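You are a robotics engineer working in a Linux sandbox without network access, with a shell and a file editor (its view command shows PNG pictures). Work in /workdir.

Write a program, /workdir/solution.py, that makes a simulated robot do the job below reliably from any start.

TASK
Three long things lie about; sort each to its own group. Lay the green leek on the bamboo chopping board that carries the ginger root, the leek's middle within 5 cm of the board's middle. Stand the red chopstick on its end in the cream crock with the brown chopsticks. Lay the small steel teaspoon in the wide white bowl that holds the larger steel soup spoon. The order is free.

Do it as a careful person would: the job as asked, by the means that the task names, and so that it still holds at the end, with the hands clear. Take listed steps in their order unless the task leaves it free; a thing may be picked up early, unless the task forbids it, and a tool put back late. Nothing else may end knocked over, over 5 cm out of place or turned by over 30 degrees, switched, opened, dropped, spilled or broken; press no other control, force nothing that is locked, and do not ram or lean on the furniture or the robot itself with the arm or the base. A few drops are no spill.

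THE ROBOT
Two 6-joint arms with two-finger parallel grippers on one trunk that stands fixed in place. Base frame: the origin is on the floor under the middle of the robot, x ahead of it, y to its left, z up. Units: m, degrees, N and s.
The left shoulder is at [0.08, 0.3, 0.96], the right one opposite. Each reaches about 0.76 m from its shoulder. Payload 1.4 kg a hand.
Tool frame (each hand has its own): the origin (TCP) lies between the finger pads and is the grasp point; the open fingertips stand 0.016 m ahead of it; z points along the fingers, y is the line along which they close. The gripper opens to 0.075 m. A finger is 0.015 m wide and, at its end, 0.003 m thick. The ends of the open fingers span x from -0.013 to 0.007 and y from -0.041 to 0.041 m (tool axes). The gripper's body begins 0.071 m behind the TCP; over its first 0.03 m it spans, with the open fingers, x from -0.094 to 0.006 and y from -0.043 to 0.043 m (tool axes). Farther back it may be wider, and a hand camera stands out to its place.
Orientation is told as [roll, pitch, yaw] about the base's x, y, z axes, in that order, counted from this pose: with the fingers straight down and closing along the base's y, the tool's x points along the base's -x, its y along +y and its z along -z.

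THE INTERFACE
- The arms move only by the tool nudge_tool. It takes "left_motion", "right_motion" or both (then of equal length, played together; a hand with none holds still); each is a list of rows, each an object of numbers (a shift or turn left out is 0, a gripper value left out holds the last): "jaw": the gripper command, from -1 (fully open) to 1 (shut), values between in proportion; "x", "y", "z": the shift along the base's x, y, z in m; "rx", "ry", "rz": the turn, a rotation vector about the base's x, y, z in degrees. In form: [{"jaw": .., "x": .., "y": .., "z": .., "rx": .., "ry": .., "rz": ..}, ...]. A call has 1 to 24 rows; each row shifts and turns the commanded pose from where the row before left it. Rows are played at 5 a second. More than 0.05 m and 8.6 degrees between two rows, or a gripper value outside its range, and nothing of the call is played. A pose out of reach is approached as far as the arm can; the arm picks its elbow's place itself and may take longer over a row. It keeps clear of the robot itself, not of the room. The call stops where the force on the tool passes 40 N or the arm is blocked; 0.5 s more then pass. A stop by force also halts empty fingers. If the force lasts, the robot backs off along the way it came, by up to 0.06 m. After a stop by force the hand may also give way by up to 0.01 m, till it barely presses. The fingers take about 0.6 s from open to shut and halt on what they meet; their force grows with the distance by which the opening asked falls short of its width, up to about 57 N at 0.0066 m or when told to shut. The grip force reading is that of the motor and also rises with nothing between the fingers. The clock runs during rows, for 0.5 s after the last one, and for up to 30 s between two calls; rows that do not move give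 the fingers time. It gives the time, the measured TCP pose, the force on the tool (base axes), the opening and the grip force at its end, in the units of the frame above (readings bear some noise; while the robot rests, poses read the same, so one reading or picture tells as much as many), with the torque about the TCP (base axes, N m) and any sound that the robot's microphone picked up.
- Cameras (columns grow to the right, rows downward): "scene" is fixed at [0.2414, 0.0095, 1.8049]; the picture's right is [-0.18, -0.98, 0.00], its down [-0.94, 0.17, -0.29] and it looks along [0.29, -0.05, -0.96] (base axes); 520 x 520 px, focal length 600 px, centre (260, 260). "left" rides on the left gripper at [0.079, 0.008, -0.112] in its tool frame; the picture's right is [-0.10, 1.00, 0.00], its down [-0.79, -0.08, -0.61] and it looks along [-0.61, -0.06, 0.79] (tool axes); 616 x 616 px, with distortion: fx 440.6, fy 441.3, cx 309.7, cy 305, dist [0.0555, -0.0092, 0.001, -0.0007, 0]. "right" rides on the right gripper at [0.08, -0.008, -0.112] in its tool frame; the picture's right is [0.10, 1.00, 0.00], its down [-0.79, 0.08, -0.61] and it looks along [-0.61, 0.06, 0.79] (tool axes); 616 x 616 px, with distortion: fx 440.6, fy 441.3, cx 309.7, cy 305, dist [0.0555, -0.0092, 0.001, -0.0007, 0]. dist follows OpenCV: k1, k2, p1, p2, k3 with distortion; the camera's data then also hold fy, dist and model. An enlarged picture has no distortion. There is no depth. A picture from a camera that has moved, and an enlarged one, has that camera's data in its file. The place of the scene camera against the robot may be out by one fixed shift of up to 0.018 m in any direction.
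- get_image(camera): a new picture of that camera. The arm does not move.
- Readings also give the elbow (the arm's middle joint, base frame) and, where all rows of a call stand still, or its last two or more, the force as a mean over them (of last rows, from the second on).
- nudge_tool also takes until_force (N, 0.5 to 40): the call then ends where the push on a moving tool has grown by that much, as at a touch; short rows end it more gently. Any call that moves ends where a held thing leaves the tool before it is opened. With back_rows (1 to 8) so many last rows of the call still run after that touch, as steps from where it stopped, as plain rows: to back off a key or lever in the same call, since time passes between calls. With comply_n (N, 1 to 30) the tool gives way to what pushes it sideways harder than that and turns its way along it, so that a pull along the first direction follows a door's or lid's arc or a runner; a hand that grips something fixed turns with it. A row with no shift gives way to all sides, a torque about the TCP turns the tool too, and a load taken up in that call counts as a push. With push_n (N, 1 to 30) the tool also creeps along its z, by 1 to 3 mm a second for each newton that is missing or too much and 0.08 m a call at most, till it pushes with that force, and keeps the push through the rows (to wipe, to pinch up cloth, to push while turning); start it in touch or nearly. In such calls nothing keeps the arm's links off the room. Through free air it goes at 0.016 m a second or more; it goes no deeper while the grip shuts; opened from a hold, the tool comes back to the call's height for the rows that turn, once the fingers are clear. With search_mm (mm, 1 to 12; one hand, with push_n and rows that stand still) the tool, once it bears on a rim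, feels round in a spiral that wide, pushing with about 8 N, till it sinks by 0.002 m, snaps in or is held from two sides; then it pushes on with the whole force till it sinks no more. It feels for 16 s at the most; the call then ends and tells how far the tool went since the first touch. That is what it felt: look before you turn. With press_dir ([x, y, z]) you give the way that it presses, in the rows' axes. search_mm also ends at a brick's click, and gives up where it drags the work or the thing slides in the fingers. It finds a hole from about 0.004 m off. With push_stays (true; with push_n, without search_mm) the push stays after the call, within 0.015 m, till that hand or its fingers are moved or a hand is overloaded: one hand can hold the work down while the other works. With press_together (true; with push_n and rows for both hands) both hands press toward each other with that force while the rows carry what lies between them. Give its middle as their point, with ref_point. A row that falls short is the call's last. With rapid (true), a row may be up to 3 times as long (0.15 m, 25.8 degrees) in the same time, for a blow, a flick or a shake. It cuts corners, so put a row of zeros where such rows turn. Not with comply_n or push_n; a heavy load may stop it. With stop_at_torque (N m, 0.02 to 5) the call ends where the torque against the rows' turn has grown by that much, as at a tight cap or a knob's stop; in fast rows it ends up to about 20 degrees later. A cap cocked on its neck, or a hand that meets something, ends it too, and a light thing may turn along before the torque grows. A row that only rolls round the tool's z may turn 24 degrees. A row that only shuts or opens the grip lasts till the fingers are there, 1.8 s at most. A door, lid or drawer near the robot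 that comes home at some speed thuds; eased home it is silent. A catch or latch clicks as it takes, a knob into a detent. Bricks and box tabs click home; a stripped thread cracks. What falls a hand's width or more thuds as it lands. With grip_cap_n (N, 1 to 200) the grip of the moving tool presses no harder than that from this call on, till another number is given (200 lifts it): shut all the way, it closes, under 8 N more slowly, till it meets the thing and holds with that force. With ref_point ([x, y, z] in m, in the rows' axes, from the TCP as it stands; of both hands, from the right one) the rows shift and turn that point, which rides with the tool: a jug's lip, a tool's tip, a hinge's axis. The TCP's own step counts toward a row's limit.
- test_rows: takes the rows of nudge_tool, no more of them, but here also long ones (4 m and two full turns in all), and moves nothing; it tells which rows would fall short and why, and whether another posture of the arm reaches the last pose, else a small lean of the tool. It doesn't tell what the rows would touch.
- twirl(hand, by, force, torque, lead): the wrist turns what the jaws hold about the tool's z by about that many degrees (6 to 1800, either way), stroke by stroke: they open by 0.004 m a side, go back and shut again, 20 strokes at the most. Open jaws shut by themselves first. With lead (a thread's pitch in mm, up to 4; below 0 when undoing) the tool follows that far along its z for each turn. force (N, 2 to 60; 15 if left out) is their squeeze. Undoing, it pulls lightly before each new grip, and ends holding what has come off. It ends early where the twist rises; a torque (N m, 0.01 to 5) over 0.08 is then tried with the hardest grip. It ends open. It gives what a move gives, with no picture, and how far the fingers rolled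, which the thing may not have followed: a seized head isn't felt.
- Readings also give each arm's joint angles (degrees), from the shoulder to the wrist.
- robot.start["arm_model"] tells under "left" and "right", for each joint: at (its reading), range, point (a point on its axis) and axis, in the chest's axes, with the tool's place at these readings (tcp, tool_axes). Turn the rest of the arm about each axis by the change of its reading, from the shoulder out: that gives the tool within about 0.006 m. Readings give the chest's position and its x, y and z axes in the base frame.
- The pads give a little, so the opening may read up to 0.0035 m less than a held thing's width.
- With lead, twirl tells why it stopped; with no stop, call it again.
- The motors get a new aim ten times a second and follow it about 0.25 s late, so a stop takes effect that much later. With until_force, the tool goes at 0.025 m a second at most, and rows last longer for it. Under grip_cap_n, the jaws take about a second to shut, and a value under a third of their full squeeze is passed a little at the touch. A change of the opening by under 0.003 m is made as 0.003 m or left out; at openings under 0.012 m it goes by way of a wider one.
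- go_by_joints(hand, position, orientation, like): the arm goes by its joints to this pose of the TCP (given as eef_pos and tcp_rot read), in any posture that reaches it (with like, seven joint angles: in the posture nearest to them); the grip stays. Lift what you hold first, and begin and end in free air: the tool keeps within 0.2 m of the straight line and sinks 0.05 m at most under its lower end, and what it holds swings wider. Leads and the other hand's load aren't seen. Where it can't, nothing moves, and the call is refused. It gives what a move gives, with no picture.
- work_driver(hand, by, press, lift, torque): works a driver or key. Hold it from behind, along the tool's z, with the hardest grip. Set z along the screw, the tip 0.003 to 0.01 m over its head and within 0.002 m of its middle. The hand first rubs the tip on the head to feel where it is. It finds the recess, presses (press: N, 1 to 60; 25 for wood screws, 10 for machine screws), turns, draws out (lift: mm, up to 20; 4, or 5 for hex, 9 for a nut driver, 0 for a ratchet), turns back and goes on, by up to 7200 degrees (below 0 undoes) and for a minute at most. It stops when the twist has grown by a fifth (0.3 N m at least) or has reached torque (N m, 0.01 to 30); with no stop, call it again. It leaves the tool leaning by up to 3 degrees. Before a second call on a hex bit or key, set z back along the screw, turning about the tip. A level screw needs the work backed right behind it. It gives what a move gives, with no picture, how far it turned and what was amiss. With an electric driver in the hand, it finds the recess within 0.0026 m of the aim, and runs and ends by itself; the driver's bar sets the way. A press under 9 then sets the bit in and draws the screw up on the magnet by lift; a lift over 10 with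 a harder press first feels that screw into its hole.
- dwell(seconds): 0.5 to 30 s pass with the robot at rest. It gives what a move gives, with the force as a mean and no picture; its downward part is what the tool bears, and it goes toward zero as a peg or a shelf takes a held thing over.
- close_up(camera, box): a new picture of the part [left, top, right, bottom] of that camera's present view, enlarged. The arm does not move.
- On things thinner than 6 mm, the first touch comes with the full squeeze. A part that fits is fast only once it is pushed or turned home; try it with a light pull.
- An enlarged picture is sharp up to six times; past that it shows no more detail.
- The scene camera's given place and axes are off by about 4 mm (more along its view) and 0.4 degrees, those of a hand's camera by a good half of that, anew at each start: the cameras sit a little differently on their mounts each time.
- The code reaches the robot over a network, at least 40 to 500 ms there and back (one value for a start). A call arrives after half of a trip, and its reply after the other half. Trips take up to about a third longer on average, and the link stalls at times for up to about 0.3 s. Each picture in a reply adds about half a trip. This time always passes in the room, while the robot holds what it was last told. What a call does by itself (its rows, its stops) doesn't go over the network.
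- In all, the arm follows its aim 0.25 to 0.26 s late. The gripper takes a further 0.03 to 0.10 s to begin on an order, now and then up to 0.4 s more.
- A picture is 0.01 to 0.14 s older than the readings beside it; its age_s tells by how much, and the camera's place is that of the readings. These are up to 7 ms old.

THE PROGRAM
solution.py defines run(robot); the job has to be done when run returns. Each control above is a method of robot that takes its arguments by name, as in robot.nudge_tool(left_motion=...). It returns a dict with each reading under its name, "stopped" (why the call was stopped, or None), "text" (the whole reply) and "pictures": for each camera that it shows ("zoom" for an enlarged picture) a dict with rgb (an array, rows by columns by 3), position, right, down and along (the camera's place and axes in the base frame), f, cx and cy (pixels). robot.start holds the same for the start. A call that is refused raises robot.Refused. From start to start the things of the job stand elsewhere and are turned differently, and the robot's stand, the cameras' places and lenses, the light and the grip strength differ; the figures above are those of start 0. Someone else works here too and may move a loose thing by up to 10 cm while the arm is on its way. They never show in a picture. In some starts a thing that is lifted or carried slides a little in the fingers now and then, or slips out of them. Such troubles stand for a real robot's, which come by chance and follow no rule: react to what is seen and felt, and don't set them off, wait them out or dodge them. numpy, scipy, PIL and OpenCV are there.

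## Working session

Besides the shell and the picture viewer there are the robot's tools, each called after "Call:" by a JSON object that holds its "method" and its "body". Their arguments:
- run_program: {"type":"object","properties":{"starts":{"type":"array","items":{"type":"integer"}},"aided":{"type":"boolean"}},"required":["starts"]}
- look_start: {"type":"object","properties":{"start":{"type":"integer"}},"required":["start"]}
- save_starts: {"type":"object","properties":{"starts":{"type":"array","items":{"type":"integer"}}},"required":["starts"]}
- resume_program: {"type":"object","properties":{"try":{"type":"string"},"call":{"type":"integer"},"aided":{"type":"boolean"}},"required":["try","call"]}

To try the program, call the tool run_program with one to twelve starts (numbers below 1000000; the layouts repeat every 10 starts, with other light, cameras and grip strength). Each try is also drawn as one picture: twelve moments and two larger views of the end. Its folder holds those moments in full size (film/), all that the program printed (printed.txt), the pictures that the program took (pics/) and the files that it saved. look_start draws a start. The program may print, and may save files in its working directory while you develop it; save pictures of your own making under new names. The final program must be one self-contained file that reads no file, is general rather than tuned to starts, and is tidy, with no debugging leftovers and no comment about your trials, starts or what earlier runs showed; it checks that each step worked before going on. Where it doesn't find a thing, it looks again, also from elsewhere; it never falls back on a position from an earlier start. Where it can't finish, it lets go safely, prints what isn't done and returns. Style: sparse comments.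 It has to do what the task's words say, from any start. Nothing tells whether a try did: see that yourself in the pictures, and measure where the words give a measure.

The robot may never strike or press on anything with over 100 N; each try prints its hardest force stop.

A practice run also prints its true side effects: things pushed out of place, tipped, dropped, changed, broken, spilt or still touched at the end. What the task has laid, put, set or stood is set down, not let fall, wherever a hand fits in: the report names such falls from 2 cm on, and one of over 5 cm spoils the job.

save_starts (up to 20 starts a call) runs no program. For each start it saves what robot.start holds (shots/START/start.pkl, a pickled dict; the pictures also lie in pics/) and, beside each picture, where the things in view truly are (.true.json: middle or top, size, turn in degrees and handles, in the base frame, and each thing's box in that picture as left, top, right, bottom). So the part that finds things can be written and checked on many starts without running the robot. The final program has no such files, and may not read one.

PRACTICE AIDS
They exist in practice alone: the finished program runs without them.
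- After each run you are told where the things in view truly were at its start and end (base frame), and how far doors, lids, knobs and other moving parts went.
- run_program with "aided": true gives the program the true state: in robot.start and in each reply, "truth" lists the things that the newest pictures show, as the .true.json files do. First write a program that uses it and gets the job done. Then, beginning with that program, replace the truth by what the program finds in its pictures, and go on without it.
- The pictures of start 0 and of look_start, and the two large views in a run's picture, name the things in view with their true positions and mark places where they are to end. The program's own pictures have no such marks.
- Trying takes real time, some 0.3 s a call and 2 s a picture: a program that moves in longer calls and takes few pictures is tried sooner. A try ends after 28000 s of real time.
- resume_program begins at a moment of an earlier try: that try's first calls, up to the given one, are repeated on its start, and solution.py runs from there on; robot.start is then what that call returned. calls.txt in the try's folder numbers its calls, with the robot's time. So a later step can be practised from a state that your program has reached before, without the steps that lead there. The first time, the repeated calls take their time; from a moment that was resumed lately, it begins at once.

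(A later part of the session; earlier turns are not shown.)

```bash
cd /workdir/dev; cat p6_job.py
```

```text
# ---------------------------------------------------------------- the job

Handling = collections.namedtuple("Handling", "lie opening hover press force")
HANDLING = {
    TEASPOON: Handling(lie=0.007, opening=0.024, hover=0.09, press=0.007, force=30),
    CHOPSTICK: Handling(lie=0.003, opening=0.024, hover=0.07, press=0.007, force=30),
    LEEK: Handling(lie=0.0113, opening=0.044, hover=0.05, press=0.0, force=14),
}
inverse = np.linalg.inv


def grips(kind, alongs, flips, tilts, leans):
    """Tool poses in a thing's frame with the open fingertips down on what it lies on, and their awkwardness."""
    how = HANDLING[kind]
    along, flip, tilt, lean = options(alongs, *map(np.radians, (flips, tilts, leans)))
    G = shift(along) @ turn(2, flip) @ turn(0, lean) @ turn(1, -tilt) @ DOWN
    depth = how.lie - 0.0065 * np.abs(G[:, 2, 0]) - (how.opening / 2 + 0.002) * np.abs(G[:, 2, 1])
    G = G @ shift(z=-TIP + depth / -G[:, 2, 2])
    return G, 0.03 * tilt ** 2 + 0.05 * lean ** 2


def squared(hold):
    """A thing's pose in the hand once the fingers have centred it and lined it up."""
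    side = 1 if hold[0, 0] < 0 else -1
    pitch = math.atan2(side * hold[2, 0], -side * hold[0, 0])
    return shift(hold[0, 3], 0, hold[2, 3]) @ turn(1, pitch) @ DOWN @ turn(2, 0 if side > 0 else math.pi)


def raised(poses, *heights):
    return np.stack([shift(z=h) @ poses for h in heights])


def best_first(scores, count):
    return [k for k in np.argsort(-scores)[:count] if np.isfinite(scores[k])]


class Job:
    def __init__(self, robot):
        self.robot = robot
        self.arms = [Arm(robot, "left"), Arm(robot, "right")]
        self.at = {}
        self.ground = None
        self.doubted = {}
        self.stood = self.in_bowl = False

    # ------------------------------------------------------------ looking

    def other(self, arm):
        return self.arms[arm is self.arms[0]]

    def room(self, arm, *without):
        clouds = [(apply(pose, SHAPES[kind][0]), SHAPES[kind][1])
                  for kind, pose in self.at.items() if kind not in without]
        other = self.other(arm)
        elbow, wrist = (F[:3, 3] for F in other.frames(other.joints(other.read))[2:4])
        return Room(clouds + [(np.vstack([apply(other.pose, hand_balls(other.width)[:, :3]), rod(elbow, wrist)]), 0.04)])

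    def park(self):
        for arm in sorted(self.arms, key=lambda a: -a.read[2, 3]):
            if norm(arm.pose[:3, 3] - arm.home[:3, 3]) > 0.05:
                arm.withdraw()
                arm.travel(arm.home, self.room(arm))

    def lookouts(self):
        """Views of the counter from the hands, which also teach the arms where they truly are."""
        for y, x, heading in (0.3, 0.32, -25), (0.1, 0.36, -15), (0.35, 0.4, 0):
            for arm in self.arms:
                yield arm, upright(x, y * arm.sign, 1.01, heading * arm.sign, 15)

    def get_bearings(self):
        for arm in self.arms:
            for pose in [pose for a, pose in self.lookouts() if a is arm]:
                if len(arm.fixes) < 2:
                    arm.travel(pose, self.room(arm))
                    arm.look(self.ground)
            self.park()

    def survey(self):
        self.park()
        whole = self.robot.get_image(camera="scene")["pictures"]["scene"]
        height, width = np.shape(whole["rgb"])[:2]
        boxes = [[width * j // 3, height * i // 3, width * (j + 1) // 3, height * (i + 1) // 3]
                 for i in range(3) for j in range(3)]
        tiles = [self.robot.close_up(camera="scene", box=box)["pictures"]["zoom"] for box in boxes]
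        view = stitch(whole, tiles, 3)
        self.ground = grain(view)[1]
        self.at = {}
        self.note(view)

    def note(self, view):
        """Adds what a view shows to the things that have been found."""
        def covering(*kinds):
            rest = copy.copy(view)
            rest.open = view.open.copy()
            for kind in set(kinds) & set(self.at):
                points = SHAPES[kind][0]
                rest.hide(np.vstack([apply(self.at[kind] @ shift(y=y), points) for y in (-1.5 * SHAPES[kind][1],
                                                                                         1.5 * SHAPES[kind][1])]))
            return rest

        finders = {
            BOARD: lambda: BOARD.search(view),
            BOWL: lambda: BOWL.search(view),
            CROCK: lambda: CROCK.search(view),
            LEEK: lambda: LEEK.search(view),
            CHOPSTICK: lambda: CHOPSTICK.search(view),
            GINGER: lambda: BOARD in self.at and GINGER.find(covering(LEEK), self.at[BOARD] @ shift(z=0.011),
                                                             (0.32, 0.22)),
            SOUP_SPOON: lambda: BOWL in self.at and SOUP_SPOON.find(view, self.at[BOWL] @ shift(z=0.003), (0.2, 0.2)),
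            TEASPOON: lambda: TEASPOON.search(covering(BOWL, CROCK, LEEK, CHOPSTICK)),
        }
        for kind, finder in finders.items():
            pose = None if kind in self.at else finder()
            if isinstance(pose, np.ndarray):
                self.at[kind] = self.rested(kind, pose, view) if kind in HANDLING else pose
        if CROCK in self.at:
            self.at[BROWN_STICKS] = self.at[CROCK]

    def rested(self, kind, pose, view):
        """The pose of a long thing at the height and slope that it has if it lies on the board."""
        ends = SHAPES[kind][0][:, 0]
        points = rod((ends.min(), 0, 0), (ends.max(), 0, 0))
        under = np.zeros(len(points))
        if BOARD in self.at:
            inside = np.abs(apply(inverse(self.at[BOARD]) @ pose, points)[:, :2]) - SHAPES[kind][1] * 0.6
            under[(inside < (0.1665, 0.1145)).all(1)] = BOARD.height - COUNTER
        slopes = np.linspace(-0.25, 0.25, 101)
        heights = (under - slopes[:, None] * points[:, 0]).max(1) + MM * np.abs(slopes)
        k = heights.argmin()
        pose = lying(*pose[:2, 3], COUNTER + HANDLING[kind].lie + heights[k], heading_of(pose)) @ turn(1, -slopes[k])
        return kind.fit(view, pose)[0]

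    def need(self, *kinds):
        """Looks from the hands for whichever of these the scene camera did not show."""
        for arm, pose in self.lookouts():
            if all(kind in self.at for kind in kinds):
                return
            arm.open(WIDEST)
            arm.travel(pose, self.room(arm))
            self.note(arm.look(self.ground))
            self.park()
        missing = [kind.name for kind in kinds if kind not in self.at]
        if missing:
            raise Trouble("cannot find the " + " or the ".join(missing))

    def check(self, kind, view):
        """Makes sure that a thing is still there, unless a new survey has already settled that doubt."""
        pose = kind.find(view, self.at[kind])
        if pose is not None:
            return pose
        before, self.doubted[kind] = self.doubted.get(kind), self.at[kind]
        if before is None or norm(before[:2, 3] - self.at[kind][:2, 3]) > 0.004:
            raise Trouble(f"the {kind.name} is not where it was")
        return self.at[kind]

    # ------------------------------------------------------------ taking and letting go

    def rate_grips(self, arm, kind, pose, G):
        how = HANDLING[kind]
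        poses = raised(pose @ G, 0, how.hover, 0.03)
        return arm.merit(self.room(arm, kind), poses, hand_balls(how.opening + 0.002), least=-0.002)

    def pick(self, arm, kind, grip):
        how = HANDLING[kind]
        arm.open(how.opening)
        arm.travel(shift(z=how.hover) @ self.at[kind] @ grip, self.room(arm))
        for height in 0.03, 0.01:
            self.at[kind] = self.check(kind, arm.look(self.ground))
            arm.line(shift(z=height) @ self.at[kind] @ grip, 0.015, within=0.0015, steady=True)
        goal = self.at[kind] @ grip
        press = how.press and how.press + how.opening / 2 * abs(goal[2, 1])
        arm.line(shift(z=-press) @ goal, 0.006, steady=True)
        arm.shut(how.force)
        if not EMPTY < arm.width < 2 * SHAPES[kind][1] + 0.006:
            arm.open(how.opening)
            raise Trouble(f"the fingers missed the {kind.name}")
        arm.look(self.ground)
        arm.load, arm.hold = kind, squared(inverse(arm.pose) @ self.at[kind])
        arm.taken_from = arm.pose
        self.at.pop(kind)

    def carry(self, arm, goal, height):
        """Takes the load to `height` over its goal pose."""
        arm.travel(shift(z=height) @ goal @ inverse(arm.hold), self.room(arm))

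    def lower(self, arm, goal):
        tool = goal @ inverse(arm.hold)
        arm.line(shift(z=0.012) @ tool, 0.015, within=0.002, steady=True)
        arm.line(tool, 0.006, steady=True)

    def let_go(self, arm):
        arm.open(arm.width + 0.014)
        arm.withdraw()

    def recover(self):
        """Puts back what a hand still holds."""
        for arm in self.arms:
            if arm.load:
                arm.withdraw()
                arm.travel(shift(z=0.04) @ arm.taken_from, self.room(arm))
                arm.line(arm.taken_from, 0.01, within=0.003)
                self.let_go(arm)

    # ------------------------------------------------------------ the teaspoon

    def bowl_places(self):
        """Poses in which the teaspoon all but touches the bowl, with a free way down to them."""
        offsets = span(-0.04, 0.04, 0.008)
        heading, pitch, x, y = options(np.radians(range(0, 360, 10)), np.radians([0, 8, 16, 24]), offsets, offsets)
        poses = shift(x, y) @ turn(2, heading) @ turn(1, pitch)
        points = apply(poses, SHAPES[TEASPOON][0])
        out = norm(points[..., :2])
        rise = (np.interp(out + 0.004, *np.array(BOWL_WALL).T) + 0.003 - points[..., 2]).max(1)
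        inside = (out.max(1) < 0.086) & (rise < -0.015)
        poses, rise = self.at[BOWL] @ shift(z=rise[inside]) @ poses[inside], rise[inside]
        spoon = [(thing_balls(SOUP_SPOON, self.at[SOUP_SPOON])[:, :3], 0.007)] if SOUP_SPOON in self.at else []
        gap = Room(spoon).gap(raised(poses, *span(0, 0.06, 0.01)), thing_balls(TEASPOON)[::2]).min(0)
        score = np.where(gap > 0.004, np.minimum(gap, 0.012) - 0.5 * rise, -np.inf)
        keep = best_first(score, 250)
        roll, k = options(np.radians([-14, 0, 14]), keep)
        k = k.astype(int)
        return poses[k] @ turn(0, roll), score[k] - 0.02 * roll ** 2

    def plan_bowl(self, arm, hold, places):
        poses, score = places
        tools = raised(poses @ inverse(hold), 0, 0.07, 0.025)
        merit = arm.merit(self.room(arm, TEASPOON), tools, hand_balls(0.02))
        return poses[np.argmax(merit + score)] if np.isfinite(merit).any() else None, (merit + score).max(initial=-np.inf)

    def plan_teaspoon(self):
        places = self.bowl_places()
        G, awkward = grips(TEASPOON, [-0.008, -0.022], [0, 180], [-12, 0, 12, 24, 36], [-28, -18, -9, 0, 9, 18, 28])
        plans = []
        for arm in self.arms:
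            merit = self.rate_grips(arm, TEASPOON, self.at[TEASPOON], G) - awkward
            for flipped in G[:, 0, 0] < 0, G[:, 0, 0] > 0:
                for k in best_first(np.where(flipped, merit, -np.inf), 3):
                    plans.append((merit[k] + self.plan_bowl(arm, squared(inverse(G[k])), places)[1], arm, G[k]))
        return self.choose(plans, "no way to take the teaspoon to the bowl")

    @staticmethod
    def choose(plans, complaint):
        plans = [plan for plan in plans if np.isfinite(plan[0])]
        if not plans:
            raise Trouble(complaint)
        return max(plans, key=lambda plan: plan[0])[1:]

    def sort_teaspoon(self):
        self.need(TEASPOON, BOWL)
        arm, grip = self.plan_teaspoon()
        self.pick(arm, TEASPOON, grip)
        arm.line(shift(z=0.04) @ arm.pose, 0.012)
        goal = self.plan_bowl(arm, arm.hold, self.bowl_places())[0]
        if goal is None:
            raise Trouble("no room for the teaspoon in the bowl")
        self.carry(arm, goal, 0.07)
        self.check(BOWL, arm.look(self.ground))
        self.lower(arm, goal)
        self.let_go(arm)
        self.in_bowl = True

    # ------------------------------------------------------------ the chopstick

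    def plan_crock(self, arm, hold):
        """The best pose for the chopstick in the crock: its foot and its lean go to the arm's side."""
        away = math.atan2(*(self.at[CROCK][:2, 3] - arm.base[:2])[::-1])
        swing, lean = options(np.radians([-20, -10, 0, 10]) * -arm.sign, np.radians([-6, 0, 4, 8]))
        foot = lying(*self.at[CROCK][:2, 3], COUNTER + 0.014, away + swing) @ shift(-0.012)
        poses = foot @ turn(1, -math.pi / 2 - lean) @ shift(0.12)
        room = self.room(arm, CHOPSTICK, BROWN_STICKS)
        merit = arm.merit(room, raised(poses @ inverse(hold), 0, 0.145), hand_balls(0.02), least=0.008)
        merit = merit + 0.04 * lean - 0.005 * np.abs(swing)
        return poses[merit.argmax()], merit.max()

    def standing_grips(self, arm):
        """Grips near the chopstick's +x end with which the arm can stand it in the crock."""
        G, awkward = grips(CHOPSTICK, [0.065, 0.08], [0], [0, 8, 16, 24], [-16, -8, 0, 8, 16])
        merit = np.array([self.plan_crock(arm, squared(inverse(g)))[1] for g in G]) - awkward
        return G[np.isfinite(merit)], merit[np.isfinite(merit)]

    def rate_standing(self, arm, sticks, standing):
        """For each pose of the chopstick, the merit of each grip for lifting it straight up."""
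        G, merit = standing
        poses = (sticks[:, None] @ G).reshape(-1, 4, 4)
        rated = self.rate_grips(arm, CHOPSTICK, np.eye(4), poses).reshape(len(sticks), len(G)) + merit
        above = self.room(arm, CHOPSTICK).gap(raised(sticks, 0.012, 0.025, 0.04), thing_balls(CHOPSTICK), floor=False)
        return np.where(above.min(0)[:, None] > 0.006, rated, -np.inf)

    def supported(self, points):
        """How far inside the counter these places are, as far as the hands have seen it."""
        seen = np.array([p[:2] for arm in self.arms for p in arm.counter] + [self.at[CROCK][:2, 3]], np.float32)
        hull = cv2.convexHull(seen)
        return np.array([cv2.pointPolygonTest(hull, (float(x), float(y)), True) for x, y in points])

    def plan_drawing(self, standing):
        """A move along the counter that brings the chopstick to where it can be taken by one end."""
        stick = self.at[CHOPSTICK]
        along, across, swing = options(span(-0.16, 0.16, 0.02), span(-0.06, 0.06, 0.03), np.radians([-40, 0, 40]))
        level = lying(*stick[:2, 3], CHOPSTICK.height, heading_of(stick))
        goals = level @ lying(along, across, 0, swing)
        effort = 0.02 * np.abs(along) + 0.1 * np.abs(across) + 0.01 * np.abs(swing)
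        room, balls = self.room(self.arms[0], CHOPSTICK), thing_balls(CHOPSTICK)
        free = (self.supported(goals[:, :2, 3]) > 0.055) & (room.gap(goals, balls, floor=False) > 0.012)
        score = np.full(len(goals), -np.inf)
        for arm, end in itertools.product(self.arms, (0, math.pi)):
            rated = self.rate_standing(arm, goals[free] @ turn(2, end), standing[arm])
            score[free] = np.maximum(score[free], rated.max(1, initial=-np.inf))
        G, awkward = grips(CHOPSTICK, span(-0.09, 0.09, 0.03), [0, 180], [0, 12, 24, 36], [-20, -10, 0, 10, 20])
        awkward = awkward + 0.06 * np.abs(G[:, 0, 3])
        taking = {arm: self.rate_grips(arm, CHOPSTICK, stick, G) - awkward for arm in self.arms}
        for k, lift in itertools.product(best_first(score - effort, 25), (0.003, 0.07)):
            way = nudged(stick, np.linspace(0, 1, 12)[:, None] * step_between(stick, goals[k]))
            up = raised(stick, *span(0.003, lift, 0.008))
            if room.gap(np.vstack([up, shift(z=lift) @ way]), balls, floor=False).min() < 0.002:
                continue
            plans = []
            for arm in self.arms:
                merit = taking[arm] + self.rate_grips(arm, CHOPSTICK, goals[k], G)
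                plans.append((merit.max(), arm, G[merit.argmax()], goals[k], lift))
            if any(np.isfinite(plan[0]) for plan in plans):
                return self.choose(plans, "")
        raise Trouble("no way to take the red chopstick")

    def draw_chopstick(self, standing):
        arm, grip, goal, lift = self.plan_drawing(standing)
        self.pick(arm, CHOPSTICK, grip)
        tool = goal @ grip
        arm.line(shift(z=lift) @ arm.pose, 0.01, within=0.0015)
        arm.line(shift(z=lift) @ tool, 0.012, steady=True)
        arm.line(shift(z=-0.002) @ tool, 0.01, within=0.002)
        self.let_go(arm)

    def post_watcher(self, watcher):
        """Brings the free hand's camera to where it sees the crock from the side."""
        heading, distance, z = options(np.radians([40, 50, 60]) * -watcher.sign, [0.29, 0.33], [1.04, 1.08])
        posts = lying(*self.at[CROCK][:2, 3], z, heading) @ shift(-distance) @ upright(0, 0, 0, tilt=40)
        merit = watcher.merit(self.room(watcher), posts[None], hand_balls(WIDEST))
        watcher.open(WIDEST)
        watcher.travel(posts[np.argmax(merit + 0.002 * np.abs(heading))], self.room(watcher))

    def watch_chopstick(self, arm, view):
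        """Measures how the chopstick now sits in the fingers."""
        end = CHOPSTICK_END.find(view, arm.pose @ arm.hold @ shift(-0.12), (0.3, 0.3))
        if end is not None:
            arm.hold = squared(inverse(arm.pose) @ end @ shift(0.12))

    def sees_standing(self, view):
        facing = math.atan2(*(self.at[CROCK][:2, 3] - view.pose[:2, 3])[::-1])
        plane = lying(*self.at[CROCK][:2, 3], CROCK.height + 0.08, facing) @ turn(1, math.pi / 2)
        return CHOPSTICK_END.find(view, plane, (0.2, 0.18)) is not None

    def sort_chopstick(self):
        self.need(CHOPSTICK, CROCK)
        standing = {arm: self.standing_grips(arm) for arm in self.arms}
        plans = []
        for arm, end in itertools.product(self.arms, (0, math.pi)):
            stick = self.at[CHOPSTICK] @ turn(2, end)
            rated = self.rate_standing(arm, stick[None], standing[arm])[0]
            plans += [(rated[k], arm, stick, standing[arm][0][k]) for k in best_first(rated, 1)]
        if not plans:
            return self.draw_chopstick(standing)
        arm, self.at[CHOPSTICK], grip = self.choose(plans, "")
        watcher = self.other(arm)
        self.post_watcher(watcher)
        self.check(CROCK, watcher.look(self.ground))
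        self.pick(arm, CHOPSTICK, grip)
        arm.line(shift(z=0.04) @ arm.pose, 0.012)
        goal = self.plan_crock(arm, arm.hold)[0]
        back = 0.07 * (arm.base[:2] - goal[:2, 3]) / norm(arm.base[:2] - goal[:2, 3])
        self.carry(arm, shift(*back) @ goal, 0.145)
        for step in range(2):
            view = watcher.look(self.ground)
            self.check(CROCK, view)
            self.watch_chopstick(arm, view)
            goal, merit = self.plan_crock(arm, arm.hold)
            if not np.isfinite(merit):
                raise Trouble("the red chopstick sits badly in the fingers")
            arm.line(shift(z=0.145) @ goal @ inverse(arm.hold), 0.015, within=0.003)
        self.lower(arm, goal)
        self.let_go(arm)
        self.stood = self.sees_standing(watcher.look(self.ground))

    # ------------------------------------------------------------ the leek

    def plan_board(self, arm, hold, leek):
        offsets = [-0.012, 0, 0.012]
        end, swing, roll, x, y = options([0, math.pi], np.radians([-20, -10, 0, 10, 20]), np.radians([-14, -7, 0, 7, 14]),
                                         offsets, offsets)
        poses = self.at[BOARD] @ lying(x, y, HANDLING[LEEK].lie, end + swing) @ turn(0, roll)
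        tools = raised(poses @ inverse(hold), 0.002, 0.03)
        merit = arm.merit(self.room(arm, LEEK, BOARD), tools, np.vstack([hand_balls(0.04), thing_balls(LEEK, hold)[::3]]))
        turning = 1 - poses[:, :3, 0] @ leek[:3, 0]
        merit = merit - 0.3 * np.hypot(x, y) - 0.01 * np.abs(swing) - 0.005 * turning - 0.02 * roll ** 2
        return poses[merit.argmax()], merit.max()

    def sort_leek(self):
        self.need(LEEK, BOARD)
        leek = self.at[LEEK]
        G, awkward = grips(LEEK, [-0.015, 0, 0.015], [0, 180], [-20, -10, 0, 10, 20, 30], span(-30, 30, 5))
        plans = []
        for arm in self.arms:
            merit = self.rate_grips(arm, LEEK, leek, G) - awkward - 0.1 * np.abs(G[:, 0, 3])
            plans += [(merit[k] + self.plan_board(arm, squared(inverse(G[k])), leek)[1], arm, G[k])
                      for k in best_first(merit, 4)]
        arm, grip = self.choose(plans, "no way to take the leek to the board")
        self.pick(arm, LEEK, grip)
        goal = self.plan_board(arm, arm.hold, leek)[0]
        toward = goal[:2, 3] - leek[:2, 3]
        toward *= min(1, 0.02 / norm(toward))
        arm.line(shift(z=0.005) @ arm.pose, 0.008, within=0.002)
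        arm.line(shift(*toward, 0.02 + max(0, goal[2, 3] - leek[2, 3])) @ arm.pose, 0.008, steady=True)
        self.carry(arm, goal, 0.025)
        self.check(BOARD, arm.look(self.ground))
        self.lower(arm, goal)
        self.let_go(arm)

    # ------------------------------------------------------------ the whole

    def undone(self):
        laid = LEEK in self.at and BOARD in self.at and norm(self.at[LEEK][:2, 3] - self.at[BOARD][:2, 3]) < 0.035
        tasks = {"the teaspoon is not in the bowl": (self.sort_teaspoon, self.in_bowl),
                 "the red chopstick does not stand in the crock": (self.sort_chopstick,
                                                                   self.stood and CHOPSTICK not in self.at),
                 "the leek does not lie in the middle of the board": (self.sort_leek, laid)}
        return {words: task for words, (task, done) in tasks.items() if not done}


def run(robot):
    job = Job(robot)
    failures = collections.Counter()
    job.survey()
    job.get_bearings()
    for _ in range(ROUNDS):
        waiting = {words: task for words, task in job.undone().items() if failures[words] < 4}
        if not waiting:
            break
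        words = min(waiting, key=lambda w: failures[w] // 2)
        try:
            waiting[words]()
        except (Trouble, robot.Refused) as trouble:
            print(trouble)
            failures[words] += 1
            job.recover()
        job.survey()
    for words in job.undone():
        print("Not done:", words)
```

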